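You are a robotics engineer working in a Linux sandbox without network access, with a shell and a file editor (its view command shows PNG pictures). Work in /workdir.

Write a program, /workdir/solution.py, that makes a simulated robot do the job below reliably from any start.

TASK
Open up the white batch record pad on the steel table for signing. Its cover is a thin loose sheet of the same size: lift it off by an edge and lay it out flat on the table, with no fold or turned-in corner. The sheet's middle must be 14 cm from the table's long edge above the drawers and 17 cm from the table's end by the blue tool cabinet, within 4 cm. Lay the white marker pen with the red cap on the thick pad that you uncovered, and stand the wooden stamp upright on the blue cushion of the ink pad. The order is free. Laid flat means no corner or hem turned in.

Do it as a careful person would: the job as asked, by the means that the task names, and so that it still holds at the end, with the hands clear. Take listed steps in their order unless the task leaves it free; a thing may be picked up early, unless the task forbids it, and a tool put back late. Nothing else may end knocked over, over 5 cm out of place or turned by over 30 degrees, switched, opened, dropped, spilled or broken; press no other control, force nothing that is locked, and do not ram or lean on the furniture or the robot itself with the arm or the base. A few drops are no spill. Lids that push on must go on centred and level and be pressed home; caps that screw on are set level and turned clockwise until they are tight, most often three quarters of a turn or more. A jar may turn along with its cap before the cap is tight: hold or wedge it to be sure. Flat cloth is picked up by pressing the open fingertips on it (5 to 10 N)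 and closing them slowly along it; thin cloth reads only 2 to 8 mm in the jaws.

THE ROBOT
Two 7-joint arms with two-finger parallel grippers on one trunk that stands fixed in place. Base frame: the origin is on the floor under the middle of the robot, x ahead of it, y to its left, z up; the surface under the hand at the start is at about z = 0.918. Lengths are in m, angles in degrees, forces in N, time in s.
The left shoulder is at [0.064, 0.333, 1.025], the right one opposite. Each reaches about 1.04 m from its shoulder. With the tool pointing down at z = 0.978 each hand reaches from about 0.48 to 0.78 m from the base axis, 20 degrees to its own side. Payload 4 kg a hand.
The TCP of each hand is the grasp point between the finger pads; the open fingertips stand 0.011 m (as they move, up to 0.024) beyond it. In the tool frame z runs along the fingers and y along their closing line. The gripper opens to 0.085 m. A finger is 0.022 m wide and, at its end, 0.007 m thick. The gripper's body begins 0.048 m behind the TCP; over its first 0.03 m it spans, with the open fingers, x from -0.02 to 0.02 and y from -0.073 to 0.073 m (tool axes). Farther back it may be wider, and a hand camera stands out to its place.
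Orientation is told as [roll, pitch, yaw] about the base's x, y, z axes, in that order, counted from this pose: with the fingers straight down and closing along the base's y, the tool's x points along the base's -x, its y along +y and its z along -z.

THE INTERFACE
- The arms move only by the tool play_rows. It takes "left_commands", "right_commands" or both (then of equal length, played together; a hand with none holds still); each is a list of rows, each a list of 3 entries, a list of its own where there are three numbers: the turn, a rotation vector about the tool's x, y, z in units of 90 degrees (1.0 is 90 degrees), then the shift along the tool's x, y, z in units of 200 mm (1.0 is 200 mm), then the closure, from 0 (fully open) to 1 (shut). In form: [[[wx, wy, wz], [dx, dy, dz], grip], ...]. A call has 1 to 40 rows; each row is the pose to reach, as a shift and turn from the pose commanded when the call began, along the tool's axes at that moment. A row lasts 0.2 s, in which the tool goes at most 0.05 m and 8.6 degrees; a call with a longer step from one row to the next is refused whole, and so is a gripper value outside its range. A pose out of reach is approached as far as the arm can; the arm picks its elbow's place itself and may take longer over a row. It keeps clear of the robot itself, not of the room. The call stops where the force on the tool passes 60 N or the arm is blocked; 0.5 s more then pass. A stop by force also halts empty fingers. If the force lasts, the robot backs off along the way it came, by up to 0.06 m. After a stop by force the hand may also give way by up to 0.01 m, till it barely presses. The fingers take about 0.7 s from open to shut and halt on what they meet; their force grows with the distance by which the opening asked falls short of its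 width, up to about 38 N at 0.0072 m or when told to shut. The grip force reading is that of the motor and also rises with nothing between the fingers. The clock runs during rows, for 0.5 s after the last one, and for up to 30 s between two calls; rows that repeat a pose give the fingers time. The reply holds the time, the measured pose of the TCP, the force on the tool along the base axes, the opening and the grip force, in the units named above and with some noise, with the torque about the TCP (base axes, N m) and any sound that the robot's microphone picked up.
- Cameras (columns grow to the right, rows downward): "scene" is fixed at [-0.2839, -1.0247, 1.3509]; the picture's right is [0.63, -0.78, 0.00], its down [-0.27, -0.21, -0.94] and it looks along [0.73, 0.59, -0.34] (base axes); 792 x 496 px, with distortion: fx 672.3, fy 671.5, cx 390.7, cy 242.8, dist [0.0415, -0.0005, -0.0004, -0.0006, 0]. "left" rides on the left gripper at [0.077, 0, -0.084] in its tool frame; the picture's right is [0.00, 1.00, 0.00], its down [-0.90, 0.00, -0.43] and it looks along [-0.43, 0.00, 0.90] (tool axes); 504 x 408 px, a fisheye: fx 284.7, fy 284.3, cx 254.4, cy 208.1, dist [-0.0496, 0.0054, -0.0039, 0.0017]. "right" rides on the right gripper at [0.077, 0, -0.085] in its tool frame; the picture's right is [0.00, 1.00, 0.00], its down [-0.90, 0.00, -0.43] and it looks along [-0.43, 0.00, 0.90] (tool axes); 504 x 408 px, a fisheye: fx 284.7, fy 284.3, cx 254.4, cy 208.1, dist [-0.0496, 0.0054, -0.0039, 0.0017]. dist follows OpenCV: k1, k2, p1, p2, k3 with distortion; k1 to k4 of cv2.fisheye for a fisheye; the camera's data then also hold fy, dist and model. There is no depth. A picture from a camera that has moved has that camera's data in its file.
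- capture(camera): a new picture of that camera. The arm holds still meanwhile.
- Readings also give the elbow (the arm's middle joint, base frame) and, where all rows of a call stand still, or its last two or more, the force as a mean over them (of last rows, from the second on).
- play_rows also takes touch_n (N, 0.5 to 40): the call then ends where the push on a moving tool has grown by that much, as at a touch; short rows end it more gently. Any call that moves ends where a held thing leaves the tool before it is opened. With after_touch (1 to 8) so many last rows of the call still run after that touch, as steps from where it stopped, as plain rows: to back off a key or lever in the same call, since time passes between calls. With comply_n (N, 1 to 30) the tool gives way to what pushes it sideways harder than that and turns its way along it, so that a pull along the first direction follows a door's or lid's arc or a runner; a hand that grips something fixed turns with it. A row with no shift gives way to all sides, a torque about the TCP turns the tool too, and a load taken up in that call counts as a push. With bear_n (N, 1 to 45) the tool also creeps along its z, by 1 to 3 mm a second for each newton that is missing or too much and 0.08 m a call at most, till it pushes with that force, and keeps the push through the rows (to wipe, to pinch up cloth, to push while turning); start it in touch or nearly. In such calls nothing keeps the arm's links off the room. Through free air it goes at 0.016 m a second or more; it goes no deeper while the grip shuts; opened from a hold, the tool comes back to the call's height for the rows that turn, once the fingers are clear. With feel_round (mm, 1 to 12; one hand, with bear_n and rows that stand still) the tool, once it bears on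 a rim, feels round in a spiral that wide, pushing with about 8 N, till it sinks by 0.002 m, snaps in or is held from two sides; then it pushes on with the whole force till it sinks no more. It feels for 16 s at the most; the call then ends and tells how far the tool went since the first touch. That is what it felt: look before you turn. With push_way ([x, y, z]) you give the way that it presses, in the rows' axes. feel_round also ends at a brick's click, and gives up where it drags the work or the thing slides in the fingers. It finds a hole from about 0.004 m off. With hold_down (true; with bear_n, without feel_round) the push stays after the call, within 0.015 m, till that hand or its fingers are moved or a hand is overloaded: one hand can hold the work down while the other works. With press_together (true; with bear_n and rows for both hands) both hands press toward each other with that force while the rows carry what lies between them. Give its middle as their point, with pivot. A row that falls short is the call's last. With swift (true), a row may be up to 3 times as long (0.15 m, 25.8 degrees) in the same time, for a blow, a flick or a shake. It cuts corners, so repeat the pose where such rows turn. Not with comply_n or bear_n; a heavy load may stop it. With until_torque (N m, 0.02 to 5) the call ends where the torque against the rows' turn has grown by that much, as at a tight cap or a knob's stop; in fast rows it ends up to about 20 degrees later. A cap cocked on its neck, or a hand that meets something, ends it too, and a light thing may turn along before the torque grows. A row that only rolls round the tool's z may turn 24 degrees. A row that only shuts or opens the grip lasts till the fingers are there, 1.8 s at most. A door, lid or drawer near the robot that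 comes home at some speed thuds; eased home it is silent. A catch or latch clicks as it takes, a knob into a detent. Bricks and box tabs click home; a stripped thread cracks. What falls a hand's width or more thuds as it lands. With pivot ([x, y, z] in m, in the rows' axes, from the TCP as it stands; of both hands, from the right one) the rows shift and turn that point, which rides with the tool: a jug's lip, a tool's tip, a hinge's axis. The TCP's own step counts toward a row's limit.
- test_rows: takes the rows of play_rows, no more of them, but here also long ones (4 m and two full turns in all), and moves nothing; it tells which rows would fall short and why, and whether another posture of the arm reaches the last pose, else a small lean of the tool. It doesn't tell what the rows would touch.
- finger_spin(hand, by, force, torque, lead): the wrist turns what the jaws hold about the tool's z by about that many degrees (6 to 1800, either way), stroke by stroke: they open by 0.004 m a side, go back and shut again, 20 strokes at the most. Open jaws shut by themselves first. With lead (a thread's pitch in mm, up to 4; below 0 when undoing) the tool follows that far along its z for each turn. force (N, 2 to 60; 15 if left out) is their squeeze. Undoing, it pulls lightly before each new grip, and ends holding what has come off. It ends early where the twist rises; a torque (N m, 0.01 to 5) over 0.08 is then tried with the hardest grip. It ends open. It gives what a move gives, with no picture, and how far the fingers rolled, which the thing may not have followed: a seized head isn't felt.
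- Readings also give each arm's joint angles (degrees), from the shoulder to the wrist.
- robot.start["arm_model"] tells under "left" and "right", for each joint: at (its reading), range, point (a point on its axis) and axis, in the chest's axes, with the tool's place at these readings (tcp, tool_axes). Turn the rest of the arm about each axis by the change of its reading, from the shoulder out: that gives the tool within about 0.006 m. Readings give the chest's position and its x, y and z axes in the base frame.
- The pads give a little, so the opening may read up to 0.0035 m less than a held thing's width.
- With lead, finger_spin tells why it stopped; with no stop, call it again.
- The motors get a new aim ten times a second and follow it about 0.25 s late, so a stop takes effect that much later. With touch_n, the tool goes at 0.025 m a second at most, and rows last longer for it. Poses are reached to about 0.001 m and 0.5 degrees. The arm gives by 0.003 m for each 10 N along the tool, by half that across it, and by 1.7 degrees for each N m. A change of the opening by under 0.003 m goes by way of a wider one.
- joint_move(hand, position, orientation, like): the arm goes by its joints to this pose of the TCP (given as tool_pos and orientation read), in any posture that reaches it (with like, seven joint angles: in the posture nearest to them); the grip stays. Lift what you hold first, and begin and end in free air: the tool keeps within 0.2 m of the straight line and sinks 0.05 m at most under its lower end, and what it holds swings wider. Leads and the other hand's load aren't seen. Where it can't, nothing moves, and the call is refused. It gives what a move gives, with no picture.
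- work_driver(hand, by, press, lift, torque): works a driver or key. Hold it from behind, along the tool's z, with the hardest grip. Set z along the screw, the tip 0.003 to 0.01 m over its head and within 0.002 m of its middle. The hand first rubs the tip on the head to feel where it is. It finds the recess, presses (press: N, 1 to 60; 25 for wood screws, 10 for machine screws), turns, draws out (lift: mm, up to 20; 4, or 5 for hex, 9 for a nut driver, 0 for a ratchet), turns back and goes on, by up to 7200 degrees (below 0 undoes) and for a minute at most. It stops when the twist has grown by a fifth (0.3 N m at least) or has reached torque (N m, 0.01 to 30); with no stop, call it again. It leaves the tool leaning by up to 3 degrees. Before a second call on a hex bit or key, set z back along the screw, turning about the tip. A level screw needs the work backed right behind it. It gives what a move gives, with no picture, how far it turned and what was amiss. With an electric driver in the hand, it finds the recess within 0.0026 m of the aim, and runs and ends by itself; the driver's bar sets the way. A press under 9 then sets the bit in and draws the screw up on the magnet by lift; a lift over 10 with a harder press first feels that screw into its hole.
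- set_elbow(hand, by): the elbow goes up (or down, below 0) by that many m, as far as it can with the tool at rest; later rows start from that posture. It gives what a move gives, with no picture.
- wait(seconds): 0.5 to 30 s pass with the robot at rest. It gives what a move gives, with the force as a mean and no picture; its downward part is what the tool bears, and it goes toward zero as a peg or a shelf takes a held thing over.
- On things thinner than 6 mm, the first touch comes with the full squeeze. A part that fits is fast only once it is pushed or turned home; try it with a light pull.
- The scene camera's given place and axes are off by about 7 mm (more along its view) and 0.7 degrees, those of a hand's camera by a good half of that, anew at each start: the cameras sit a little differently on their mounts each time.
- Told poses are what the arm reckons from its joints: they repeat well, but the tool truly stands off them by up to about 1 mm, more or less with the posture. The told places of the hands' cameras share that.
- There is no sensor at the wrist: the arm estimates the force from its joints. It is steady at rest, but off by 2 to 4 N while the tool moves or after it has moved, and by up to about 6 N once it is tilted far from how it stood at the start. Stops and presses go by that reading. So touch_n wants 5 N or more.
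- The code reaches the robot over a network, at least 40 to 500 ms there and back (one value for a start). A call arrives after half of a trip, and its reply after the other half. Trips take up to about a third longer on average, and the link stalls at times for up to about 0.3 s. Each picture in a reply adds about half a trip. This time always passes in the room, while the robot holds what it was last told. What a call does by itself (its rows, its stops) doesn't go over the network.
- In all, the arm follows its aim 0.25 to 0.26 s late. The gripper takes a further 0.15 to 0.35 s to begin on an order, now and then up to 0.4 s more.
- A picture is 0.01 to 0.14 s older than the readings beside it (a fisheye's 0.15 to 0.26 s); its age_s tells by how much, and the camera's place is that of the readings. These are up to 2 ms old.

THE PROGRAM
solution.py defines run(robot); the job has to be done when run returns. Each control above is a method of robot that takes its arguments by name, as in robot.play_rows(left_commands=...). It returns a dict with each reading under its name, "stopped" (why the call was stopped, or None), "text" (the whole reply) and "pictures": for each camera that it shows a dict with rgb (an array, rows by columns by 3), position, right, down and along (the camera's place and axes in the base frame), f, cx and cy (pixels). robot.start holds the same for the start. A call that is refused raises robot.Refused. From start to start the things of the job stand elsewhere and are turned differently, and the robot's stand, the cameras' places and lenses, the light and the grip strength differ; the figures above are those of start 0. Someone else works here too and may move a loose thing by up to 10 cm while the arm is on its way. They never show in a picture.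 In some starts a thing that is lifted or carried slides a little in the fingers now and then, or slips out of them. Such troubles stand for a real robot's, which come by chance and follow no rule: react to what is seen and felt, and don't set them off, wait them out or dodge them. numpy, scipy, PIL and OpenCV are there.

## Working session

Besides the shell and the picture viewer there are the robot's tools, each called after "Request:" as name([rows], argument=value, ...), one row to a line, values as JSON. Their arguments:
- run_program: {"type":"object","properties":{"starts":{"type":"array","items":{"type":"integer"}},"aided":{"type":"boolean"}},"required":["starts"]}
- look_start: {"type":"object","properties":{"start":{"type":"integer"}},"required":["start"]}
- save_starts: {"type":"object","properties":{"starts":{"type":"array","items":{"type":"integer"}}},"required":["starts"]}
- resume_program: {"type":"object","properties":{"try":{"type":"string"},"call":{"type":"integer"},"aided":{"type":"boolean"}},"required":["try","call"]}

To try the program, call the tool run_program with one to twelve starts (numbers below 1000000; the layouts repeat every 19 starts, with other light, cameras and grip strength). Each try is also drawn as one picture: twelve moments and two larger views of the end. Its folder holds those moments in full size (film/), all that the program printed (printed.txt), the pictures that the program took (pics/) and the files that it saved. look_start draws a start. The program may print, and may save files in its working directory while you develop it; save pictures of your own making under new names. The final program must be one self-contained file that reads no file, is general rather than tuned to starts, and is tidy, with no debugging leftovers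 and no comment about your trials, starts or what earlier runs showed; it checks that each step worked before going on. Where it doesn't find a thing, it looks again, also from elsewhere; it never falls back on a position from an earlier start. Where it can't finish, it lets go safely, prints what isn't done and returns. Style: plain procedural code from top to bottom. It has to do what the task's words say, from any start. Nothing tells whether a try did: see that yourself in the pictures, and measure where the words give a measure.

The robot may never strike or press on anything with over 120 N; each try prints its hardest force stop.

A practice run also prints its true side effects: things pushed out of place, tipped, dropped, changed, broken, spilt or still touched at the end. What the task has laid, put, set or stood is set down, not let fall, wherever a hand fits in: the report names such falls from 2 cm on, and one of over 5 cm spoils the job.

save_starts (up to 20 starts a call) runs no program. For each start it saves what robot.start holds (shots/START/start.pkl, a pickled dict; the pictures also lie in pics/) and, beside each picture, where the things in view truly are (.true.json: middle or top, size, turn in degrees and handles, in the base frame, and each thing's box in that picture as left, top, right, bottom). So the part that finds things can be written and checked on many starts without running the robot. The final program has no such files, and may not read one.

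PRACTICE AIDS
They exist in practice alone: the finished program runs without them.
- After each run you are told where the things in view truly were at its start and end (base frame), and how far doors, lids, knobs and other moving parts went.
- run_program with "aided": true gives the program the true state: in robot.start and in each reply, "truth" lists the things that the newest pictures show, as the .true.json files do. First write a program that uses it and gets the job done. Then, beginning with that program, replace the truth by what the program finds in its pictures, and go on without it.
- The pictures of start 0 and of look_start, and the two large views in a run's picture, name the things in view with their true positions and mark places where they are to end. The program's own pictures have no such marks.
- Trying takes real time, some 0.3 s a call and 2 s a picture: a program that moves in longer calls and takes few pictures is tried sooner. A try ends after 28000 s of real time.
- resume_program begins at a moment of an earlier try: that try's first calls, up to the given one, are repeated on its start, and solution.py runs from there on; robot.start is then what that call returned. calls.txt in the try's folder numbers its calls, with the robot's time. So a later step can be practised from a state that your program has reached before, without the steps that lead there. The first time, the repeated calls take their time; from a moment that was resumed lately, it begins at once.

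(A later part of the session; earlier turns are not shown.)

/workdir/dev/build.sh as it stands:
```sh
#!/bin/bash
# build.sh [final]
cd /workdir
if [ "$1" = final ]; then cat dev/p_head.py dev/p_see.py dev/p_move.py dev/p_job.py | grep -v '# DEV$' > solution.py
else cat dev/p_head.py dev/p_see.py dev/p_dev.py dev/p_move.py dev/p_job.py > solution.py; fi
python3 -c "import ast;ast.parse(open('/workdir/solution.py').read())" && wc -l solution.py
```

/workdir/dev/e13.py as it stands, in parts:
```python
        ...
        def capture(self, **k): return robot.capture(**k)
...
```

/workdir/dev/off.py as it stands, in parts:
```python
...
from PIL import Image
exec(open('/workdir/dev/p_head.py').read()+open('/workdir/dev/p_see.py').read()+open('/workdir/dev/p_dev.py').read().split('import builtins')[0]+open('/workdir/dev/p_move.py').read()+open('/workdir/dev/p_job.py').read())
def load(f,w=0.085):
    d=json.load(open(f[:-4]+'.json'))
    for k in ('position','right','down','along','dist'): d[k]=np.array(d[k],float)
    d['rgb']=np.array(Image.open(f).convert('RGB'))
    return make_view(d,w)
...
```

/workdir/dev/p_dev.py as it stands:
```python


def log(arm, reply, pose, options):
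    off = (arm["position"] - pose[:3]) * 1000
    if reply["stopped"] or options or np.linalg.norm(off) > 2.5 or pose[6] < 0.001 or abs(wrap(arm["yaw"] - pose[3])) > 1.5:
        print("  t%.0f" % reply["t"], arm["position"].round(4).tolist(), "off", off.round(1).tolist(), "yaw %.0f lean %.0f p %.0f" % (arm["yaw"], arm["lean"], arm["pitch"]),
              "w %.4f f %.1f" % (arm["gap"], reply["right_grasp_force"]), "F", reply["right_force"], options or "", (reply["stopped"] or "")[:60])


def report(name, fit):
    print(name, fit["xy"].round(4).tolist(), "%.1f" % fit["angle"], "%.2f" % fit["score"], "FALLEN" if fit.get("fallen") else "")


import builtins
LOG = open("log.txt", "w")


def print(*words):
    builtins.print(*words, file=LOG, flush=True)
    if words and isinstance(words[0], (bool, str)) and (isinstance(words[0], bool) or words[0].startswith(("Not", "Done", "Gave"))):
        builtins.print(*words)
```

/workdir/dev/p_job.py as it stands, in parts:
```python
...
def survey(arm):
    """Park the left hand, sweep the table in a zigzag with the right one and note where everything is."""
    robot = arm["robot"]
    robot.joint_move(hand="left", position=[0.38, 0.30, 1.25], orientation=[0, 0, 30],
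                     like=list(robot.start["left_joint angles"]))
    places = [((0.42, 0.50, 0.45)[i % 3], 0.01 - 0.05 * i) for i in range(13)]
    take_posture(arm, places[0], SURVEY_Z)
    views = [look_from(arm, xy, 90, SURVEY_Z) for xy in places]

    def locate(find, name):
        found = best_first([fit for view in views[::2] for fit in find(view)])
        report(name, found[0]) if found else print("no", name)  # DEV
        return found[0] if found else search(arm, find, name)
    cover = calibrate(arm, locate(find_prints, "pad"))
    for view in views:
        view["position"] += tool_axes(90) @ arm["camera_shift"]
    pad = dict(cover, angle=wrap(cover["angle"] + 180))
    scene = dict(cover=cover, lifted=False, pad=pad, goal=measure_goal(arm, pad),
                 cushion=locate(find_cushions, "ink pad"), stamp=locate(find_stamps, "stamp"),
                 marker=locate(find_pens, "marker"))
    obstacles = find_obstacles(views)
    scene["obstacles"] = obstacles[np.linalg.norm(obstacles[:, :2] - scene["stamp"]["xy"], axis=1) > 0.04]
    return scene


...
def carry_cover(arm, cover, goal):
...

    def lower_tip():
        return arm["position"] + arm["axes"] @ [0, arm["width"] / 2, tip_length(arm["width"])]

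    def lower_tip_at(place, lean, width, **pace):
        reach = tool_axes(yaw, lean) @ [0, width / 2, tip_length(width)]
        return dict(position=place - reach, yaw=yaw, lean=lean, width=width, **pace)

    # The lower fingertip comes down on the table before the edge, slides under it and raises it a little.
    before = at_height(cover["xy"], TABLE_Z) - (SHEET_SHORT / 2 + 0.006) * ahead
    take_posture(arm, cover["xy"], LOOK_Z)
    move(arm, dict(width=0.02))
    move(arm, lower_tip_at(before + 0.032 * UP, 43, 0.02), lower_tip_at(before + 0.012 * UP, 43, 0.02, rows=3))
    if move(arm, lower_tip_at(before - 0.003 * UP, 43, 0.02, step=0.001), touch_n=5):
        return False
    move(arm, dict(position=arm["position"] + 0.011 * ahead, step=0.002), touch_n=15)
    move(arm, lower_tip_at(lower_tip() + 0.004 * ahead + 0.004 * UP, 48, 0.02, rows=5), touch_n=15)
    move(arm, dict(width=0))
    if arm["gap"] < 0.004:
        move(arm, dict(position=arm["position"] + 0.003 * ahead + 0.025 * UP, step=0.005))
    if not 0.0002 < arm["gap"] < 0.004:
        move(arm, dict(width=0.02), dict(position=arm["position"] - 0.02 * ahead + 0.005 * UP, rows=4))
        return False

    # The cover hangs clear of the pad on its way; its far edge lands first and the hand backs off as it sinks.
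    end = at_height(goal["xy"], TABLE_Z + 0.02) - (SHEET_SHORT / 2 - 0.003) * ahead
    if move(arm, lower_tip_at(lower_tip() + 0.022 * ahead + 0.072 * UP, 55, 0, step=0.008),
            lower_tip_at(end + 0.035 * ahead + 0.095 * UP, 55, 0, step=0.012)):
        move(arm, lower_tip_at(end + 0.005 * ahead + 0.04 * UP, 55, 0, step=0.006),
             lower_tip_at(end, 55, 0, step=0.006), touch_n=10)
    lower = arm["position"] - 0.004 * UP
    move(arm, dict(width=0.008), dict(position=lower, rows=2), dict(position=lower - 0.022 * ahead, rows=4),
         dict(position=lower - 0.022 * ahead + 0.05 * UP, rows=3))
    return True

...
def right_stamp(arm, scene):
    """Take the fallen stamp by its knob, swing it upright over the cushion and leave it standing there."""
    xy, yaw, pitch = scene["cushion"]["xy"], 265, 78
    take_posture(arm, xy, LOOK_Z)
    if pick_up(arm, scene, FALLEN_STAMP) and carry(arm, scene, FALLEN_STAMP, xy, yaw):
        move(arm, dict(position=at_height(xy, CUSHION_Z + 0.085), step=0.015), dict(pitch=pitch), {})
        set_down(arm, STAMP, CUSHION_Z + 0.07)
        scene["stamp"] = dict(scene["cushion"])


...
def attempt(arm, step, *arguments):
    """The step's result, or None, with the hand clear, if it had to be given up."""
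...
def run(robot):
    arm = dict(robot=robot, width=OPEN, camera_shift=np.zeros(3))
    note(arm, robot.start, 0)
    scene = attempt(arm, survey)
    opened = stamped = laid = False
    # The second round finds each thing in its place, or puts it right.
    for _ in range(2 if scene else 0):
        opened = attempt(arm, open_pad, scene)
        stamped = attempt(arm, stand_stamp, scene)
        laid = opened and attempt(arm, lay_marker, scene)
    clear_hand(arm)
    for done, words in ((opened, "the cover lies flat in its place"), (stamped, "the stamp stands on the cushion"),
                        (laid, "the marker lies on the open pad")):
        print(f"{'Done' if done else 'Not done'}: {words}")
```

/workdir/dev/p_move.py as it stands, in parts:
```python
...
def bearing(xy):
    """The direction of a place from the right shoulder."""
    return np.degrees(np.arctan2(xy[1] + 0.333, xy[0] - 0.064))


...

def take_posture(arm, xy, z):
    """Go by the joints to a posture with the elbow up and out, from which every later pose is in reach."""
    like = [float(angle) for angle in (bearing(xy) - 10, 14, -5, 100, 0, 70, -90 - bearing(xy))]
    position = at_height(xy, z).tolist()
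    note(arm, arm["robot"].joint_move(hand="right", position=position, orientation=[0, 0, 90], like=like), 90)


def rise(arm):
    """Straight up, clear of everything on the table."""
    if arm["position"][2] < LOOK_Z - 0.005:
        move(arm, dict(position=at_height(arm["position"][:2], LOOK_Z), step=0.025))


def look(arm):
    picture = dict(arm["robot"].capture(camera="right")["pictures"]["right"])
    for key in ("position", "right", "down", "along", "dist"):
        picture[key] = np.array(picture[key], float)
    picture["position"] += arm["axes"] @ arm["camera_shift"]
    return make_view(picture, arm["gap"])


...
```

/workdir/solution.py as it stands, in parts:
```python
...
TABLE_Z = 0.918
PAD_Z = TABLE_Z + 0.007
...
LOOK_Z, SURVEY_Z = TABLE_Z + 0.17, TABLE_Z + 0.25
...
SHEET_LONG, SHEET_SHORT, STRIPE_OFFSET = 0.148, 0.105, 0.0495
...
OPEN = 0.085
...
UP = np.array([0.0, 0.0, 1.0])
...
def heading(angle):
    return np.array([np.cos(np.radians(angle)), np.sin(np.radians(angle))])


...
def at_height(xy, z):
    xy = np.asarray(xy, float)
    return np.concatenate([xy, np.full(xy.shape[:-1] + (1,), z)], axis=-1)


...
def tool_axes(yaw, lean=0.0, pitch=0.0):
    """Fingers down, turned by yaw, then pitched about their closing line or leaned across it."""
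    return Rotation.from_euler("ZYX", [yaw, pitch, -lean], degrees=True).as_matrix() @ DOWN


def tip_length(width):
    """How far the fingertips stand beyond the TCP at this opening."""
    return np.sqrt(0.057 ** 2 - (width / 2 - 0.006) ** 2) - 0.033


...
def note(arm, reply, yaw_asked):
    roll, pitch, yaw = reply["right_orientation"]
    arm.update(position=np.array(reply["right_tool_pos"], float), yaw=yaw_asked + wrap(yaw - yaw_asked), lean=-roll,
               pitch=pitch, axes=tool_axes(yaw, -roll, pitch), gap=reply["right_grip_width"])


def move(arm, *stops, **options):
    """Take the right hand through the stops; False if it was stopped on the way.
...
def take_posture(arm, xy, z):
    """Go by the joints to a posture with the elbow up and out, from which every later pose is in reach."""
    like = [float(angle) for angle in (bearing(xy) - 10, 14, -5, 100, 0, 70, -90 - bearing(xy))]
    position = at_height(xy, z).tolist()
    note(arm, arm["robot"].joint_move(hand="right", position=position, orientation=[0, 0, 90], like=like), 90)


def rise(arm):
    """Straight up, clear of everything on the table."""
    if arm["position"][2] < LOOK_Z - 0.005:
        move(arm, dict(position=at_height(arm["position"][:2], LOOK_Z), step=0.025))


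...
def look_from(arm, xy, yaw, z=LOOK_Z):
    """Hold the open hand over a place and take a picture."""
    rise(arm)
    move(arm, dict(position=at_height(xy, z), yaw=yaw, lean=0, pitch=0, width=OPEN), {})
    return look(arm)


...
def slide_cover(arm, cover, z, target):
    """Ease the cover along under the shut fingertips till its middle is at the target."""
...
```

```bash
cd /workdir; cat dev/e14.py; grep -n "joint_move" runs/033_start106/calls.txt; sed -n 40,56p runs/033_start106/calls.txt; head -c 600 shots/0/pics/*scene.true.json
```

```text
def run(robot):
    print = builtins.print
    arm = dict(robot=robot, width=OPEN, camera_shift=np.zeros(3))
    note(arm, robot.start)
    def truth(name="batch record sheet"):
        r = robot.capture(camera="right")
        return [t for t in r["truth"] if t["name"] == name][0]
    def tip_at(place, lean, width, **pace):
        reach = tool_axes(yaw, lean) @ [0, width / 2, tip_length(width)]
        return dict(position=place - reach, yaw=yaw, lean=lean, width=width, **pace)
    def tip():
        return arm["position"] + arm["axes"] @ [0, arm["width"] / 2, tip_length(arm["width"])]
    def depth():
        c = np.array(truth()["own_corners"])
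        return "%.1f w%.1f" % (1000 * (tip() - c[:2].mean(0)) @ arm["axes"][:, 2], 1000 * arm["gap"])
    first = True
    for lean, over, width, push, fwd, up, lean1 in VARIANTS:
        pad = np.array(truth("batch record pad")["centre"][:2])
        c = np.array(truth()["own_corners"]).mean(0)
        if first:
            move(arm, dict(position=at_height(c[:2], 0.98), width=0), dict(position=at_height(c[:2], 0.956), rows=3))
            touch_down(arm, 0.9487, 0.008)
            first = False
        slide_cover(arm, dict(xy=c[:2]), PAD_Z, pad + [-over / 1000, -0.03])
        rise(arm)
        C = np.array(truth()["own_corners"]); c = C.mean(0)
        d = (C[2:].mean(0) - C[:2].mean(0))[:2]
        facing = np.degrees(np.arctan2(d[1], d[0])); yaw, ahead = facing + 90, at_height(heading(facing), 0)
        edge = at_height(c[:2], TABLE_Z) - 0.0525 * ahead
        take_posture(arm, c[:2], LOOK_Z)
        move(arm, dict(width=width))
        move(arm, tip_at(edge - 0.006 * ahead + 0.032 * UP, lean, width), tip_at(edge - 0.006 * ahead + 0.012 * UP, lean, width, rows=3))
        move(arm, tip_at(edge - 0.006 * ahead - 0.003 * UP, lean, width, step=0.001), touch_n=5)
        move(arm, dict(position=arm["position"] + push / 1000 * ahead, step=0.002), touch_n=15)
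        d0 = depth()
        ok = move(arm, tip_at(tip() + fwd / 1000 * ahead + up / 1000 * UP, lean1, width, rows=5), touch_n=15)
        d1 = depth()
        move(arm, dict(width=0))
        d2 = depth()
        move(arm, tip_at(tip() + 0.003 * ahead + 0.025 * UP, lean1, 0, step=0.005))
        move(arm, tip_at(tip() + 0.022 * ahead + 0.07 * UP, 55, 0, step=0.008))
        d3 = depth()
        end = np.array([pad[0] - 0.0525, pad[1] - 0.02, PAD_Z + 0.018])
        move(arm, tip_at(end + 0.005 * ahead + 0.04 * UP, 55, 0, step=0.006), tip_at(end, 55, 0, step=0.006), touch_n=10)
        here = arm["position"]
        move(arm, dict(width=0.008), dict(position=here - 0.004 * UP, rows=2), dict(position=here - 0.02 * ahead - 0.004 * UP, rows=4), dict(position=here - 0.02 * ahead + 0.05 * UP, rows=3))
        look_from(arm, pad, 90)
        t = truth()
        print((lean, over, width, push, fwd, up, lean1), "over %.1f" % (1000 * (pad[0] - c[0])), ok, "depth", d0, "|", d1, "|", d2, "|", d3, "| end", t["centre"], [k[2] for k in t["own_corners"]], t["top_z"], t["lies_open"])
1:1 2.1 s joint_move
2:2 5.0 s joint_move
52:52 84.9 s joint_move
73:73 123.9 s joint_move
40 51.0 s capture
41 65.6 s play_rows
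42 65.7 s capture
43 68.4 s play_rows
44 70.8 s play_rows
45 72.8 s play_rows
46 74.7 s play_rows
47 78.3 s play_rows
48 79.8 s play_rows
49 81.5 s play_rows
50 83.0 s play_rows
51 83.1 s capture
52 84.9 s joint_move
53 86.8 s play_rows
54 89.8 s play_rows
55 93.0 s play_rows
56 94.8 s play_rows
{"time_s": 0.0, "things": [{"name": "batch record sheet", "centre": [0.37, -0.58, 0.925], "corners": [[0.423, -0.506, 0.925], [0.318, -0.506, 0.925], [0.318, -0.654, 0.925], [0.423, -0.654, 0.925]], "top_z": 0.926, "own_corners": [[0.318, -0.506, 0.925], [0.318, -0.654, 0.925], [0.423, -0.654, 0.925], [0.423, -0.506, 0.925]], "lies_open": 1.0, "box": [366, 317, 504, 381]}, {"name": "steel table", "top": [0.47, -0.07, 0.918], "size": [0.46, 1.76], "yaw": 0.0}, {"name": "marker pen", "centre": [0.315, -0.45, 0.927], "size": [0.135, 0.02, 0.018], "yaw": -155.0, "tilt": 0, "foot_top_z": [0.918, 0.
```

```bash
cd /workdir; cat > dev/e19.py <<'E'

def run(robot):
    print = builtins.print
    arm = dict(robot=robot, width=OPEN, camera_shift=np.zeros(3))
    note(arm, robot.start, 90)
    def truth(name="batch record sheet"):
        r = robot.capture(camera="right")
        return [t for t in r["truth"] if t["name"] == name][0]
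    def tip_at(place, lean, width, **pace):
        reach = tool_axes(yaw, lean) @ [0, width / 2, tip_length(width)]
        return dict(position=place - reach, yaw=yaw, lean=lean, width=width, **pace)
    def tip():
        return arm["position"] + arm["axes"] @ [0, arm["width"] / 2, tip_length(arm["width"])]
    def depth():
        c = np.array(truth()["own_corners"])[:2].mean(0)
        return "%.1f/%.1f" % (1000 * (tip() - c) @ ahead, 1000 * (c - tip())[2])
    pad = np.array(truth("batch record pad")["centre"][:2])
    for i, (lean, over, width, push, fwd, up, lean1) in enumerate(VARIANTS):
        c = np.array(truth()["own_corners"]).mean(0)
        if i:
            slide_cover(arm, dict(xy=c[:2]), PAD_Z, pad + [-over / 1000, -0.03])
        rise(arm)
        C = np.array(truth()["own_corners"]); c = C.mean(0)
        d = (C[2:].mean(0) - C[:2].mean(0))[:2]
        facing = np.degrees(np.arctan2(d[1], d[0])); yaw, ahead = facing + 90, at_height(heading(facing), 0)
        edge = at_height(c[:2], TABLE_Z) - 0.0525 * ahead
        take_posture(arm, c[:2], LOOK_Z)
        move(arm, dict(width=width))
        move(arm, tip_at(edge - 0.006 * ahead + 0.032 * UP, lean, width), tip_at(edge - 0.006 * ahead + 0.012 * UP, lean, width, rows=3))
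        move(arm, tip_at(edge - 0.006 * ahead - 0.003 * UP, lean, width, step=0.001), touch_n=5)
        move(arm, dict(position=arm["position"] + push / 1000 * ahead, step=0.002), touch_n=15)
        d0 = depth()
        move(arm, tip_at(tip() + fwd / 1000 * ahead + up / 1000 * UP, lean1, width, rows=5), touch_n=15)
        d1 = depth()
        move(arm, dict(width=0))
        move(arm, dict(position=arm["position"] + 0.003 * ahead + 0.025 * UP, step=0.005))
        c3 = np.array(truth()["own_corners"])[:2].mean(0)
        d3 = "%.1f w%.1f" % (1000 * (tip() - c3) @ arm["axes"][:, 2], 1000 * arm["gap"])
        held = arm["gap"] > 0.0002
        if held:
            move(arm, dict(position=arm["position"] - 0.004 * UP, lean=55, rows=3))
        here = arm["position"]
        move(arm, dict(width=0.008), dict(position=here - 0.004 * UP, rows=2), dict(position=here - 0.02 * ahead - 0.004 * UP, rows=4), dict(position=here - 0.02 * ahead + 0.05 * UP, rows=3))
        look_from(arm, pad, 90)
        t = truth()
        print(lean, width, push, fwd, up, lean1, "| ov %.0f" % (1000 * (pad[0] - c[0])), d0, d1, "OK" if held else "MISS", d3, "top", t["top_z"], t["lies_open"])
E
dev/build.sh; (echo "VARIANTS = [(43,14,0.02,11,4,4,48),(43,14,0.012,11,2,1,48),(43,14,0.02,11,2,1,48)]*7"; cat dev/e19.py) >> solution.py
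```

```text
881 solution.py
```

Request:
resume_program(try="033_start106", call=51, aided=true)

```text
start 106: the program ran to its end; ended at 869 s after 540 calls; force stops 0; side effects: none; picture: runs/034_start106/film.png
truly, at the start (base frame, m): batch record sheet middle [0.42, -0.53, 0.925], its own corners [[0.368, -0.456, 0.925], [0.368, -0.604, 0.925], [0.473, -0.604, 0.925], [0.473, -0.456, 0.925]], 100% lying open; steel table top [0.52, -0.02, 0.918], turned 0.0 degrees; marker pen middle [0.443, -0.343, 0.927], turned -154.0 degrees; batch record pad middle [0.42, -0.53, 0.921], turned 90.0 degrees; rubber stamp middle [0.656, -0.314, 0.957], turned -108.0 degrees; ink pad top [0.509, -0.211, 0.932], turned 48.0 degrees; gold cap middle [0.61, -0.04, 1.007], turned -103.0 degrees; ink pad middle [0.482, -0.187, 0.926], turned 48.0 degrees; sample bottle middle [0.61, -0.04, 0.964], turned -103.0 degrees; gold cap middle [0.621, 0.08, 1.007], turned -75.0 degrees; start button middle [0.607, -0.415, 0.982], slid to -0.0 (shut 0.0, open 0.004); reject bottle middle [0.621, 0.08, 0.964], turned -75.0 degrees; stop button middle [0.607, -0.48, 0.982], slid to -0.0 (shut 0.0, open 0.004); jog button middle [0.607, -0.545, 0.982], slid to -0.0 (shut 0.0, open 0.004); gold cap middle [0.709, 0.029, 1.007], turned -75.0 degrees; counter reset button middle [0.607, -0.61, 0.982], slid to -0.0 (shut 0.0, open 0.004)
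truly, at the end (base frame, m): batch record sheet middle [0.415, -0.559, 0.926], its own corners [[0.364, -0.484, 0.925], [0.361, -0.632, 0.93], [0.466, -0.634, 0.925], [0.469, -0.486, 0.925]], 100% lying open; steel table top [0.52, -0.02, 0.918], turned 0.0 degrees; marker pen middle [0.443, -0.343, 0.927], turned -154.0 degrees; batch record pad middle [0.418, -0.531, 0.921], turned 90.0 degrees; rubber stamp middle [0.656, -0.314, 0.957], turned -108.0 degrees; ink pad top [0.509, -0.211, 0.932], turned 48.0 degrees; jog button middle [0.607, -0.545, 0.982], slid to -0.0 (shut 0.0, open 0.004); stop button middle [0.607, -0.48, 0.982], slid to -0.0 (shut 0.0, open 0.004); counter reset button middle [0.607, -0.61, 0.982], slid to -0.0 (shut 0.0, open 0.004); start button middle [0.607, -0.415, 0.982], slid to -0.0 (shut 0.0, open 0.004); carton belt switch middle [0.609, -0.67, 0.986], turned to 0.0 degrees (shut 0.0, open 90.0); direction switch middle [0.695, -0.515, 0.986], turned to 0.0 degrees (shut 0.0, open 90.0); speed dial middle [0.695, -0.425, 0.986], turned to 45.0 degrees (shut 0.0, open 90.0); gold cap middle [0.612, 0.321, 1.007], turned -114.0 degrees; right table drawer middle [0.432, -0.45, 0.761], slid to 0.0 (shut 0.0, open 0.3); emergency stop middle [0.619, -0.79, 1.005], slid to 0.0 (shut 0.0, open 0.008)
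truly, parts that move: start button slides from 0 (shut) to 4 (open) mm: -0 at the start, -0 to -0 on the way, -0 at the end; stop button slides from 0 (shut) to 4 (open) mm: -0 at the start, -0 to -0 on the way, -0 at the end; jog button slides from 0 (shut) to 4 (open) mm: -0 at the start, -0 to -0 on the way, -0 at the end; counter reset button slides from 0 (shut) to 4 (open) mm: -0 at the start, -0 to -0 on the way, -0 at the end; speed dial turns from 0 (shut) to 90 (open) degrees: 45 at the start, 45 to 45 on the way, 45 at the end; direction switch turns from 0 (shut) to 90 (open) degrees: 0 at the start, 0 to 0 on the way, 0 at the end; carton belt switch turns from 0 (shut) to 90 (open) degrees: 0 at the start, 0 to 0 on the way, 0 at the end; emergency stop slides from 0 (shut) to 8 (open) mm: 0 at the start, 0 to 0 on the way, 0 at the end
43 0.02 11 4 4 48 | ov 13 1.2/2.5 1.2/-1.8 OK 2.5 w1.6 top 0.926 1.0
43 0.012 11 2 1 48 | ov 15 1.3/2.6 0.7/2.0 OK 3.0 w1.6 top 0.928 1.0
43 0.02 11 2 1 48 | ov 15 3.2/4.6 3.4/4.0 OK 6.1 w1.3 top 0.928 1.0
43 0.02 11 4 4 48 | ov 14 4.2/4.7 4.3/3.7 OK 6.5 w1.3 top 0.929 1.0
43 0.012 11 2 1 48 | ov 16 3.7/4.8 3.4/4.1 OK 6.7 w1.6 top 0.929 1.0
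43 0.02 11 2 1 48 | ov 15 3.8/5.3 4.5/4.5 OK 7.1 w1.3 top 0.929 1.0
43 0.02 11 4 4 48 | ov 15 3.4/5.3 4.3/4.2 OK 6.9 w1.6 top 0.929 1.0
43 0.012 11 2 1 48 | ov 15 3.8/5.2 4.3/4.5 OK 8.0 w1.6 top 0.93 1.0
43 0.02 11 2 1 48 | ov 16 4.3/5.7 4.5/5.0 OK 7.4 w1.3 top 0.93 1.0
43 0.02 11 4 4 48 | ov 14 4.2/5.7 4.8/4.2 OK 7.4 w1.6 top 0.93 1.0
43 0.012 11 2 1 48 | ov 14 4.0/5.7 3.8/5.0 OK 6.6 w1.3 top 0.93 1.0
43 0.02 11 2 1 48 | ov 14 3.3/4.9 3.6/5.0 OK 7.2 w1.3 top 0.93 1.0
43 0.02 11 4 4 48 | ov 16 4.1/5.7 4.0/4.3 OK 7.0 w1.6 top 0.93 1.0
43 0.012 11 2 1 48 | ov 14 4.4/5.6 4.2/4.7 OK 6.7 w1.6 top 0.93 1.0
43 0.02 11 2 1 48 | ov 15 5.2/5.6 4.1/4.8 OK 7.3 w1.3 top 0.93 1.0
43 0.02 11 4 4 48 | ov 15 4.3/5.9 5.0/4.3 OK 7.5 w1.6 top 0.93 1.0
43 0.012 11 2 1 48 | ov 14 4.2/5.8 5.0/4.8 OK 7.2 w1.6 top 0.93 1.0
43 0.02 11 2 1 48 | ov 15 3.9/5.8 4.9/4.5 OK 7.6 w1.3 top 0.93 1.0
43 0.02 11 4 4 48 | ov 14 4.5/5.7 4.6/4.4 OK 7.1 w1.3 top 0.93 1.0
43 0.012 11 2 1 48 | ov 14 4.3/5.7 4.3/4.7 OK 7.7 w1.6 top 0.93 1.0
43 0.02 11 2 1 48 | ov 15 4.2/5.9 4.8/5.0 OK 8.0 w1.6 top 0.93 1.0
```

```bash
cd /workdir
python3 - <<'E'
s=open('/workdir/dev/e19.py').read()
a=s.index("        move(arm, dict(width=0))")
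s=s[:a]+'''        move(arm, dict(width=0.004))
        d2 = depth() + " w%.1f" % (1000 * arm["gap"])
        move(arm, dict(width=0.012))
        move(arm, dict(position=arm["position"] - 0.02 * ahead, rows=4))
        look_from(arm, pad, 90)
        t = truth()
        print(lean, width, push, fwd, up, lean1, "| ov %.0f" % (1000 * (pad[0] - c[0])), d0, d1, d2, "top", t["top_z"])
'''
s=s.replace('''        c = np.array(truth()["own_corners"])[:2].mean(0)
        return "%.1f/%.1f" % (1000 * (tip() - c) @ ahead, 1000 * (c - tip())[2])''','''        t = truth()
        c = np.array(t["own_corners"])[:2].mean(0)
        return "%.1f/%.1f" % (1000 * (tip() - c) @ ahead, 1000 * (t["top_z"] - tip()[2]))''')
open('/workdir/dev/e20.py','w').write(s)
E
dev/build.sh; (echo "VARIANTS = [(43,14,0.02,11,4,4,48),(43,14,0.012,11,3,1.5,54),(50,14,0.012,11,3,1,54),(38,14,0.012,11,3,2,54)]*5"; cat dev/e20.py) >> solution.py
```

```text
881 solution.py
```

Request:
resume_program(try="033_start106", call=51, aided=true)

```text
start 106: the program crashed; ended at 766 s after 454 calls; force stops 0; side effects: none; picture: runs/035_start106/film.png
truly, at the start (base frame, m): batch record sheet middle [0.42, -0.53, 0.925], its own corners [[0.368, -0.456, 0.925], [0.368, -0.604, 0.925], [0.473, -0.604, 0.925], [0.473, -0.456, 0.925]], 100% lying open; steel table top [0.52, -0.02, 0.918], turned 0.0 degrees; marker pen middle [0.443, -0.343, 0.927], turned -154.0 degrees; batch record pad middle [0.42, -0.53, 0.921], turned 90.0 degrees; rubber stamp middle [0.656, -0.314, 0.957], turned -108.0 degrees; ink pad top [0.509, -0.211, 0.932], turned 48.0 degrees; gold cap middle [0.61, -0.04, 1.007], turned -103.0 degrees; ink pad middle [0.482, -0.187, 0.926], turned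 48.0 degrees; sample bottle middle [0.61, -0.04, 0.964], turned -103.0 degrees; gold cap middle [0.621, 0.08, 1.007], turned -75.0 degrees; start button middle [0.607, -0.415, 0.982], slid to -0.0 (shut 0.0, open 0.004); reject bottle middle [0.621, 0.08, 0.964], turned -75.0 degrees; stop button middle [0.607, -0.48, 0.982], slid to -0.0 (shut 0.0, open 0.004); jog button middle [0.607, -0.545, 0.982], slid to -0.0 (shut 0.0, open 0.004); gold cap middle [0.709, 0.029, 1.007], turned -75.0 degrees; counter reset button middle [0.607, -0.61, 0.982], slid to -0.0 (shut 0.0, open 0.004)
truly, at the end (base frame, m): batch record sheet middle [0.406, -0.56, 0.925], its own corners [[0.359, -0.483, 0.925], [0.348, -0.631, 0.924], [0.453, -0.638, 0.925], [0.463, -0.49, 0.925]], 100% lying open; steel table top [0.52, -0.02, 0.918], turned 0.0 degrees; marker pen middle [0.443, -0.343, 0.927], turned -154.0 degrees; batch record pad middle [0.419, -0.53, 0.921], turned 90.0 degrees; rubber stamp middle [0.656, -0.314, 0.957], turned -108.0 degrees; ink pad top [0.509, -0.211, 0.932], turned 48.0 degrees; jog button middle [0.607, -0.545, 0.982], slid to -0.0 (shut 0.0, open 0.004); counter reset button middle [0.607, -0.61, 0.982], slid to -0.0 (shut 0.0, open 0.004); stop button middle [0.607, -0.48, 0.982], slid to -0.0 (shut 0.0, open 0.004); carton belt switch middle [0.609, -0.67, 0.986], turned to 0.0 degrees (shut 0.0, open 90.0); start button middle [0.607, -0.415, 0.982], slid to -0.0 (shut 0.0, open 0.004); direction switch middle [0.695, -0.515, 0.986], turned to 0.0 degrees (shut 0.0, open 90.0); emergency stop middle [0.619, -0.79, 1.005], slid to 0.0 (shut 0.0, open 0.008); speed dial middle [0.695, -0.425, 0.986], turned to 45.0 degrees (shut 0.0, open 90.0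); gold cap middle [0.612, 0.321, 1.007], turned -114.0 degrees; right table drawer middle [0.432, -0.45, 0.761], slid to 0.0 (shut 0.0, open 0.3)
truly, parts that move: start button slides from 0 (shut) to 4 (open) mm: -0 at the start, -0 to -0 on the way, -0 at the end; stop button slides from 0 (shut) to 4 (open) mm: -0 at the start, -0 to -0 on the way, -0 at the end; jog button slides from 0 (shut) to 4 (open) mm: -0 at the start, -0 to -0 on the way, -0 at the end; counter reset button slides from 0 (shut) to 4 (open) mm: -0 at the start, -0 to -0 on the way, -0 at the end; carton belt switch turns from 0 (shut) to 90 (open) degrees: 0 at the start, 0 to 0 on the way, 0 at the end; direction switch turns from 0 (shut) to 90 (open) degrees: 0 at the start, 0 to 0 on the way, 0 at the end; emergency stop slides from 0 (shut) to 8 (open) mm: 0 at the start, 0 to 0 on the way, 0 at the end; speed dial turns from 0 (shut) to 90 (open) degrees: 45 at the start, 45 to 45 on the way, 45 at the end
43 0.02 11 4 4 48 | ov 13 1.3/4.1 1.3/2.7 1.8/2.7 w4.0 top 0.926
43 0.012 11 3 1.5 54 | ov 14 1.2/4.5 1.2/3.5 2.2/2.4 w4.8 top 0.926
50 0.012 11 3 1 54 | ov 16 0.6/3.1 0.0/2.1 0.2/0.9 w4.0 top 0.926
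38 0.012 11 3 2 54 | ov 14 0.9/4.5 1.0/3.4 1.1/2.1 w3.5 top 0.926
43 0.02 11 4 4 48 | ov 12 1.4/4.4 1.3/2.9 1.7/2.9 w4.0 top 0.926
43 0.012 11 3 1.5 54 | ov 14 1.3/4.2 0.7/3.4 1.0/3.1 w3.2 top 0.926
50 0.012 11 3 1 54 | ov 14 0.5/3.0 0.5/2.6 0.0/1.3 w3.5 top 0.926
38 0.012 11 3 2 54 | ov 15 1.3/4.5 0.6/2.4 0.8/2.1 w3.5 top 0.926
43 0.02 11 4 4 48 | ov 15 1.3/4.3 1.4/2.7 1.6/2.9 w4.0 top 0.926
43 0.012 11 3 1.5 54 | ov 14 0.8/4.3 1.5/3.2 1.4/3.0 w3.5 top 0.926
50 0.012 11 3 1 54 | ov 14 0.3/3.0 0.2/2.3 -0.2/0.8 w3.5 top 0.926
38 0.012 11 3 2 54 | ov 14 1.2/4.5 1.2/3.1 1.5/2.8 w4.0 top 0.926
43 0.02 11 4 4 48 | ov 13 1.5/4.1 1.3/2.1 1.6/2.2 w4.0 top 0.926
43 0.012 11 3 1.5 54 | ov 15 1.6/4.5 1.3/3.7 1.1/3.3 w2.9 top 0.926
50 0.012 11 3 1 54 | ov 15 0.7/3.1 0.7/2.4 0.3/2.0 w3.5 top 0.926
38 0.012 11 3 2 54 | ov 13 1.0/4.8 1.4/3.1 1.8/2.9 w3.5 top 0.926
43 0.02 11 4 4 48 | ov 15 1.2/4.1 0.4/1.7 3.1/-5.6 w4.0 top 0.926
43 0.012 11 3 1.5 54 | ov 15 1.4/4.2 0.8/3.5 2.3/2.3 w4.8 top 0.926
Traceback (most recent call last):
  File "solution.py", line 910, in run
    take_posture(arm, c[:2], LOOK_Z)
    ~~~~~~~~~~~~^^^^^^^^^^^^^^^^^^^^
  File "solution.py", line 448, in take_posture
    note(arm, arm["robot"].joint_move(hand="right", position=position, orientation=[0, 0, 90], like=like), 90)
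              ~~~~~~~~~~~~~~~~~~~~~~~^^^^^^^^^^^^^^^^^^^^^^^^^^^^^^^^^^^^^^^^^^^^^^^^^^^^^^^^^^^^^^^^^^^^
Refused: it found no way there; nothing moved
```

```bash
cd /workdir
grep "lean 54" runs/035_start106/log.txt | cut -c1-170 | head -12; tail -8 runs/035_start106/log.txt | cut -c1-170; tail -4 runs/035_start106/calls.txt; ls runs/035_start106/pics | tail -3; cat runs/035_start106/pics/$(ls runs/035_start106/pics | grep 'right.json' | tail -1) | head -c 700; cat dev/kin.py | head -60
```

```text
  t131 [0.3453, -0.5596, 0.9424] off [1.0, 0.6, 0.4] yaw 90 lean 54 p -0 w 0.0112 f 0.1 F [-2.1, 2.4, 5.1] {'touch_n': 15} 
  t167 [0.3441, -0.5602, 0.9428] off [-0.1, -0.4, -0.1] yaw 89 lean 54 p 0 w 0.0120 f 0.0 F [-0.3, 2.0, 0.7] {'touch_n': 15} 
  t202 [0.3457, -0.5583, 0.9426] off [0.2, -0.5, 0.1] yaw 89 lean 54 p 0 w 0.0115 f 0.1 F [0.9, 2.3, 1.4] {'touch_n': 15} 
  t272 [0.3443, -0.5574, 0.9425] off [-0.6, -0.1, 0.2] yaw 89 lean 54 p 0 w 0.0115 f 0.0 F [0.1, 2.3, 1.8] {'touch_n': 15} 
  t309 [0.3461, -0.5572, 0.9424] off [0.5, -0.1, -0.5] yaw 88 lean 54 p -0 w 0.0115 f 0.2 F [0.0, 2.5, 1.0] {'touch_n': 15} 
  t345 [0.3441, -0.5587, 0.9425] off [0.2, -0.5, 0.1] yaw 88 lean 54 p -0 w 0.0115 f 0.0 F [-0.2, 2.1, 2.4] {'touch_n': 15} 
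  t418 [0.3458, -0.5559, 0.9428] off [-0.2, 0.8, 0.7] yaw 87 lean 54 p 0 w 0.0115 f 0.0 F [0.0, 2.8, 0.5] {'touch_n': 15} 
  t458 [0.3458, -0.5572, 0.9427] off [0.4, 0.5, -0.3] yaw 88 lean 54 p 0 w 0.0120 f 0.1 F [1.5, 2.4, 1.3] {'touch_n': 15} 
  t497 [0.3457, -0.5571, 0.9428] off [-0.6, -0.3, 0.4] yaw 87 lean 54 p 0 w 0.0120 f 0.0 F [0.4, 3.0, -0.5] {'touch_n': 15} 
  t574 [0.3444, -0.5572, 0.9422] off [0.6, 0.4, 0.2] yaw 87 lean 54 p -0 w 0.0112 f 0.0 F [-0.9, 2.6, 3.8] {'touch_n': 15} 
  t622 [0.3444, -0.5563, 0.9426] off [0.1, 0.3, -0.3] yaw 87 lean 54 p 0 w 0.0115 f 0.0 F [0.5, 1.9, 1.3] {'touch_n': 15} 
  t665 [0.346, -0.5554, 0.9428] off [-0.1, 1.0, 0.6] yaw 87 lean 54 p -0 w 0.0115 f 0.1 F [0.3, 1.9, 0.8] {'touch_n': 15} 
  t743 [0.3449, -0.5557, 0.9425] off [0.9, 0.4, 0.3] yaw 87 lean 54 p -0 w 0.0112 f 0.0 F [0.4, 2.3, 3.5] {'touch_n': 15} 
  t754 [0.414, -0.559, 0.959] off [0.5, 0.5, 0.3] yaw 90 lean 0 p 0 w 0.0000 f 18.0 F [0.9, 1.7, 0.0]  
  t756 [0.4141, -0.5593, 0.9498] off [0.1, -0.3, 9.1] yaw 90 lean 0 p 0 w 0.0000 f 17.7 F [0.1, 1.1, 0.1] {'touch_n': 5} stopped in row 9 (right hand): the force on the t
  t758 [0.4142, -0.5593, 0.9557] off [0.1, 0.0, -0.1] yaw 90 lean 0 p 0 w 0.0000 f 18.0 F [-0.2, 1.5, -1.9]  
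  t760 [0.4138, -0.5591, 0.9498] off [-0.4, 0.2, 9.1] yaw 90 lean 0 p 0 w 0.0000 f 17.8 F [-0.3, 1.7, 0.3] {'touch_n': 5} stopped in row 7 (right hand): the force on the 
  t762 [0.4066, -0.5607, 0.9498] off [0.6, -0.7, 0.0] yaw 90 lean 0 p 0 w 0.0000 f 18.2 F [1.8, 1.9, 3.3] {'bear_n': 3} 
  t764 [0.4058, -0.5604, 0.9679] off [-0.8, 0.3, -1.9] yaw 90 lean 0 p 0 w 0.0000 f 18.2 F [0.1, 1.5, -2.8]  
  t765 [0.4064, -0.5604, 1.0885] off [0.6, 0.0, 0.5] yaw 90 lean 0 p 0 w 0.0000 f 17.8 F [0.3, 1.2, -1.0]  
501 762.1 s play_rows
502 763.6 s play_rows
503 765.4 s play_rows
504 765.4 s capture
546_right.png
555_right.json
555_right.png
{"position": [0.4054, -0.6361, 1.1732], "right": [-1.0, 0.0022, -0.0057], "down": [-0.0005, 0.9028, 0.4302], "along": [0.006, 0.4302, -0.9028], "f": 284.7, "cx": 254.4, "cy": 208.1, "fy": 284.3, "dist": [-0.0496, 0.0054, -0.0039, 0.0017], "model": "fisheye", "age_s": 0.199}import numpy as np, pickle
from scipy.spatial.transform import Rotation as Rot
from scipy.optimize import least_squares
exec(open('/workdir/dev/lib0.py').read())
d=pickle.load(open('/workdir/shots/0/start.pkl','rb'))
CH=np.array(d['chest position'])
def fk(q,h='right'):
    m=d['arm_model'][h]; R=np.eye(3); t=np.zeros(3); pts=[];axs=[]
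    for i in range(7):
        a=np.array(m['axis'][i]);a=a/np.linalg.norm(a); p=np.array(m['point'][i])
        pts.append(R@p+t+CH); axs.append(R@a)
        an=np.radians(q[i]-m['at'][i]); K=np.array([[0,-a[2],a[1]],[a[2],0,-a[0]],[-a[1],a[0],0]])
        Ri=np.eye(3)+np.sin(an)*K+(1-np.cos(an))*K@K
        t=R@(p-Ri@p)+t; R=R@Ri
    return R@np.array(m['tcp'])+t+CH, R@np.array(m['tool_axes']).T, np.array(pts), np.array(axs)
def ik(p,R,q0,h='right',it=60,margin=3):
    m=d['arm_model'][h]; lo,hi=np.array(m['range']).T; lo=lo+margin; hi=hi-margin; q=np.clip(q0,lo,hi).astype(float)
    for _ in range(it):
        P,Q,pts,axs=fk(q,h)
        e=np.r_[p-P,0.3*Rot.from_matrix(R@Q.T).as_rotvec()]
        if np.linalg.norm(e)<5e-4: return q
        J=np.vstack([np.cross(axs,P-pts).T,0.3*axs.T])
        for k in range(2):
            dq=np.degrees(J.T@np.linalg.solve(J@J.T+1e-4*np.eye(6),e))
            J[:,((q<=lo)&(dq<0))|((q>=hi)&(dq>0))]=0
        q=np.clip(q+dq*min(1,25/abs(dq).max()),lo,hi)
    return None
def any_ik(p,R,h='right',n=12,seed=0):
    rg=np.random.default_rng(seed); lo,hi=np.array(d['arm_model'][h]['range']).T; out=[]
    for _ in range(n):
        q=ik(p,R,rg.uniform(lo,hi)*0.8,h,it=40)
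        if q is not None: out.append(q)
    return out
```

```bash
cd /workdir; python3 - <<'E'
p='/workdir/dev/p_move.py'
s=open(p).read()
a=s.index('def take_posture'); b=s.index('def rise')
s=s[:a]+'''def move_joints(robot, hand, position, yaw, like):
    """Go by the joints to a pose with the fingers down, or a little above it where no way there is found."""
    for above in (0, 0.02, 0.04, 0.06, 0.08):
        try:
            return robot.joint_move(hand=hand, position=(position + above * UP).tolist(), orientation=[0, 0, yaw],
                                    like=[float(angle) for angle in like])
        except robot.Refused:
            print("refused", above)  # DEV
            continue
    raise RuntimeError(f"the {hand} arm found no way")


def take_posture(arm, xy, z):
    """Take a posture with the elbow up and out, from which every later pose is in reach."""
    like = (bearing(xy) - 10, 14, -5, 100, 0, 70, -90 - bearing(xy))
    note(arm, move_joints(arm["robot"], "right", at_height(xy, z), 90, like), 90)


'''+s[b:]
open(p,'w').write(s)

p='/workdir/dev/p_job.py'
s=open(p).read()
s=s.replace('''    robot = arm["robot"]
    robot.joint_move(hand="left", position=[0.38, 0.30, 1.25], orientation=[0, 0, 30],
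                     like=list(robot.start["left_joint angles"]))
''','''    move_joints(arm["robot"], "left", np.array([0.38, 0.30, 1.25]), 30, arm["robot"].start["left_joint angles"])
''')
s=s.replace('''    scene = attempt(arm, survey)
''','''    scene = attempt(arm, survey) or attempt(arm, survey)
''')
a=s.index('    # The lower fingertip comes down'); b=s.index('    # The cover hangs clear')
s=s[:a]+'''    # The lower fingertip comes down on the table before the edge and slides under it; the hand then leans further.
    before, slot = at_height(cover["xy"], TABLE_Z) - (SHEET_SHORT / 2 + 0.006) * ahead, 0.012
    take_posture(arm, cover["xy"], LOOK_Z)
    move(arm, dict(width=slot))
    move(arm, lower_tip_at(before + 0.032 * UP, 43, slot), lower_tip_at(before + 0.012 * UP, 43, slot, rows=3))
    if move(arm, lower_tip_at(before - 0.003 * UP, 43, slot, step=0.001), touch_n=5):
        return False
    move(arm, dict(position=arm["position"] + 0.011 * ahead, step=0.002), touch_n=15)
    move(arm, lower_tip_at(lower_tip() + 0.003 * ahead + 0.0015 * UP, 54, slot, rows=5), touch_n=15)
    move(arm, dict(width=0))
    if arm["gap"] < 0.004:
        move(arm, dict(position=arm["position"] + 0.003 * ahead + 0.03 * UP, step=0.005))
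    if not 0.0002 < arm["gap"] < 0.004:
        move(arm, dict(width=slot), dict(position=arm["position"] - 0.02 * ahead + 0.005 * UP, rows=4))
        return False

'''+s[b:]
s=s.replace('0.022 * ahead + 0.072 * UP','0.022 * ahead + 0.074 * UP')
open(p,'w').write(s)
E
dev/build.sh; cat >> solution.py <<'E'

def run(robot):
    arm = dict(robot=robot, width=0, camera_shift=np.zeros(3))
    r = robot.wait(seconds=0.5)
    note(arm, r, 90)
    builtins.print(r["right_joint angles"])
    for i in range(3):
        take_posture(arm, np.array([0.406, -0.56]), LOOK_Z)
        builtins.print(arm["position"], robot.wait(seconds=0.5)["right_joint angles"])
E
```

```text
890 solution.py
```

Request:
resume_program(try="035_start106", call=504)

```text
start 106: the program ran to its end; ended at 784 s after 7 calls; force stops 0; side effects: none; picture: runs/036_start106/film.png
truly, at the start (base frame, m): batch record sheet middle [0.42, -0.53, 0.925], its own corners [[0.368, -0.456, 0.925], [0.368, -0.604, 0.925], [0.473, -0.604, 0.925], [0.473, -0.456, 0.925]], 100% lying open; steel table top [0.52, -0.02, 0.918], turned 0.0 degrees; marker pen middle [0.443, -0.343, 0.927], turned -154.0 degrees; batch record pad middle [0.42, -0.53, 0.921], turned 90.0 degrees; rubber stamp middle [0.656, -0.314, 0.957], turned -108.0 degrees; ink pad top [0.509, -0.211, 0.932], turned 48.0 degrees; gold cap middle [0.61, -0.04, 1.007], turned -103.0 degrees; ink pad middle [0.482, -0.187, 0.926], turned 48.0 degrees; sample bottle middle [0.61, -0.04, 0.964], turned -103.0 degrees; gold cap middle [0.621, 0.08, 1.007], turned -75.0 degrees; start button middle [0.607, -0.415, 0.982], slid to -0.0 (shut 0.0, open 0.004); reject bottle middle [0.621, 0.08, 0.964], turned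 -75.0 degrees; stop button middle [0.607, -0.48, 0.982], slid to -0.0 (shut 0.0, open 0.004); jog button middle [0.607, -0.545, 0.982], slid to -0.0 (shut 0.0, open 0.004); gold cap middle [0.709, 0.029, 1.007], turned -75.0 degrees; counter reset button middle [0.607, -0.61, 0.982], slid to -0.0 (shut 0.0, open 0.004)
truly, at the end (base frame, m): batch record sheet middle [0.406, -0.56, 0.925], its own corners [[0.359, -0.483, 0.925], [0.348, -0.631, 0.924], [0.453, -0.638, 0.925], [0.463, -0.49, 0.925]], 100% lying open; steel table top [0.52, -0.02, 0.918], turned 0.0 degrees; marker pen middle [0.443, -0.343, 0.927], turned -154.0 degrees; batch record pad middle [0.419, -0.53, 0.921], turned 90.0 degrees; rubber stamp middle [0.656, -0.314, 0.957], turned -108.0 degrees; ink pad top [0.509, -0.211, 0.932], turned 48.0 degrees; jog button middle [0.607, -0.545, 0.982], slid to -0.0 (shut 0.0, open 0.004); counter reset button middle [0.607, -0.61, 0.982], slid to -0.0 (shut 0.0, open 0.004); stop button middle [0.607, -0.48, 0.982], slid to -0.0 (shut 0.0, open 0.004); carton belt switch middle [0.609, -0.67, 0.986], turned to 0.0 degrees (shut 0.0, open 90.0); start button middle [0.607, -0.415, 0.982], slid to -0.0 (shut 0.0, open 0.004); direction switch middle [0.695, -0.515, 0.986], turned to 0.0 degrees (shut 0.0, open 90.0); emergency stop middle [0.619, -0.79, 1.005], slid to 0.0 (shut 0.0, open 0.008); gold cap middle [0.612, 0.321, 1.007], turned -114.0 degrees; speed dial middle [0.695, -0.425, 0.986], turned to 45.0 degrees (shut 0.0, open 90.0); right table drawer middle [0.432, -0.45, 0.761], slid to 0.0 (shut 0.0, open 0.3)
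truly, parts that move: start button slides from 0 (shut) to 4 (open) mm: -0 at the start, -0 to -0 on the way, -0 at the end; stop button slides from 0 (shut) to 4 (open) mm: -0 at the start, -0 to -0 on the way, -0 at the end; jog button slides from 0 (shut) to 4 (open) mm: -0 at the start, -0 to -0 on the way, -0 at the end; counter reset button slides from 0 (shut) to 4 (open) mm: -0 at the start, -0 to -0 on the way, -0 at the end; carton belt switch turns from 0 (shut) to 90 (open) degrees: 0 at the start, 0 to 0 on the way, 0 at the end; direction switch turns from 0 (shut) to 90 (open) degrees: 0 at the start, 0 to 0 on the way, 0 at the end; emergency stop slides from 0 (shut) to 8 (open) mm: 0 at the start, 0 to 0 on the way, 0 at the end; speed dial turns from 0 (shut) to 90 (open) degrees: 45 at the start, 45 to 45 on the way, 45 at the end
[-79.7, 34.8, -83.4, 80.9, -145.3, -93.4, 90.2]
[ 0.4059 -0.5596  1.0881] [-27.5, 13.8, 8.4, 82.8, -2.1, 83.3, -54.3]
[ 0.406  -0.5596  1.0881] [-27.5, 13.8, 8.4, 82.8, -2.1, 83.3, -54.3]
[ 0.406  -0.5596  1.0882] [-27.5, 13.8, 8.4, 82.8, -2.1, 83.3, -54.3]
```

```bash
cd /workdir; cat runs/036_start106/log.txt; tail -8 runs/036_start106/calls.txt; for r in runs/034_start106 runs/035_start106 runs/033_* runs/032*; do awk -v r=$r '{if($4=="joint_move") s=s sprintf(" %.1f",$2-t); t=$2} END{print r, s}' $r/calls.txt; done; python3 - <<'E'
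import pickle
d=pickle.load(open('/workdir/shots/0/start.pkl','rb'))
print(d['arm_model']['right']['range'])
E
```

```text
504 765.4 s capture
505 766.5 s wait
506 779.2 s joint_move
507 780.3 s wait
508 781.1 s joint_move
509 782.1 s wait
510 782.9 s joint_move
511 784.0 s wait
runs/034_start106  2.1 2.9 0.9 2.2 2.4 2.3 2.2 2.3 2.1 2.2 2.2 2.2 2.3 2.3 2.3 2.1 2.2 2.3 2.2 2.3 2.3 2.2 2.1
runs/035_start106  2.1 2.9 0.9 2.1 2.4 2.3 3.1 2.1 3.4 3.7 3.8 2.0 7.0 4.1 7.0 2.1 14.7 7.1 7.1 2.0
runs/033_start100  2.1 4.2 1.9
runs/033_start101  2.7 8.2 1.8
runs/033_start102  2.0 6.1 2.2
runs/033_start103  2.0 8.1 2.0
runs/033_start104  2.3 5.3 1.7 2.4
runs/033_start105  1.9 3.3 1.6 2.5
runs/033_start106  2.1 2.9 1.8 2.8
runs/033_start107  2.4 5.9 1.7
runs/033_start108  2.1 4.4 1.8
runs/033_start109  2.0 6.2 2.1
runs/032_start18  2.5 3.1 1.7 6.6 7.3 6.7
[[-175.0, 175.0], [-126.0, 126.0], [-175.0, 175.0], [2.0, 145.0], [-175.0, 175.0], [-117.0, 117.0], [-175.0, 175.0]]
```

```bash
cd /workdir; python3 - <<'E'
p='/workdir/dev/p_move.py'
s=open(p).read()
a=s.index('def take_posture'); b=s.index('def look(arm)')
s=s[:a]+'''def rise(arm, z=LOOK_Z):
    """Straight up, clear of everything on the table."""
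    if arm["position"][2] < z - 0.005:
        move(arm, dict(position=at_height(arm["position"][:2], z), step=0.025))


def take_posture(arm, xy):
    """High over a place, take a posture with the elbow up and out, from which the later poses are in reach."""
    like = (bearing(xy) - 10, 14, -5, 100, 0, 70, -90 - bearing(xy))
    rise(arm, SURVEY_Z)
    note(arm, move_joints(arm["robot"], "right", at_height(xy, SURVEY_Z), 90, like), 90)


'''+s[b:]
open(p,'w').write(s)
p='/workdir/dev/p_job.py'
s=open(p).read()
s=s.replace('take_posture(arm, places[0], SURVEY_Z)','take_posture(arm, places[0])').replace('take_posture(arm, cover["xy"], LOOK_Z)','take_posture(arm, cover["xy"])').replace('take_posture(arm, xy, LOOK_Z)','take_posture(arm, xy)')
s=s.replace('''    move(arm, dict(width=slot))
    move(arm, lower_tip_at(before + 0.032''','''    move(arm, dict(position=at_height(cover["xy"], LOOK_Z), width=slot))
    move(arm, lower_tip_at(before + 0.032''')
open(p,'w').write(s)
p='/workdir/dev/p_dev.py'
s=open(p).read()
s=s.replace('''reply["right_force"], options or "",''','''reply["right_force"], "q", [round(v) for v in reply["right_joint angles"]], options or "",''')
open(p,'w').write(s)
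E
dev/build.sh; grep -n "take_posture" solution.py
```

```text
891 solution.py
462:def take_posture(arm, xy):
542:    take_posture(arm, places[0])
606:    take_posture(arm, cover["xy"])
810:    take_posture(arm, xy)
```

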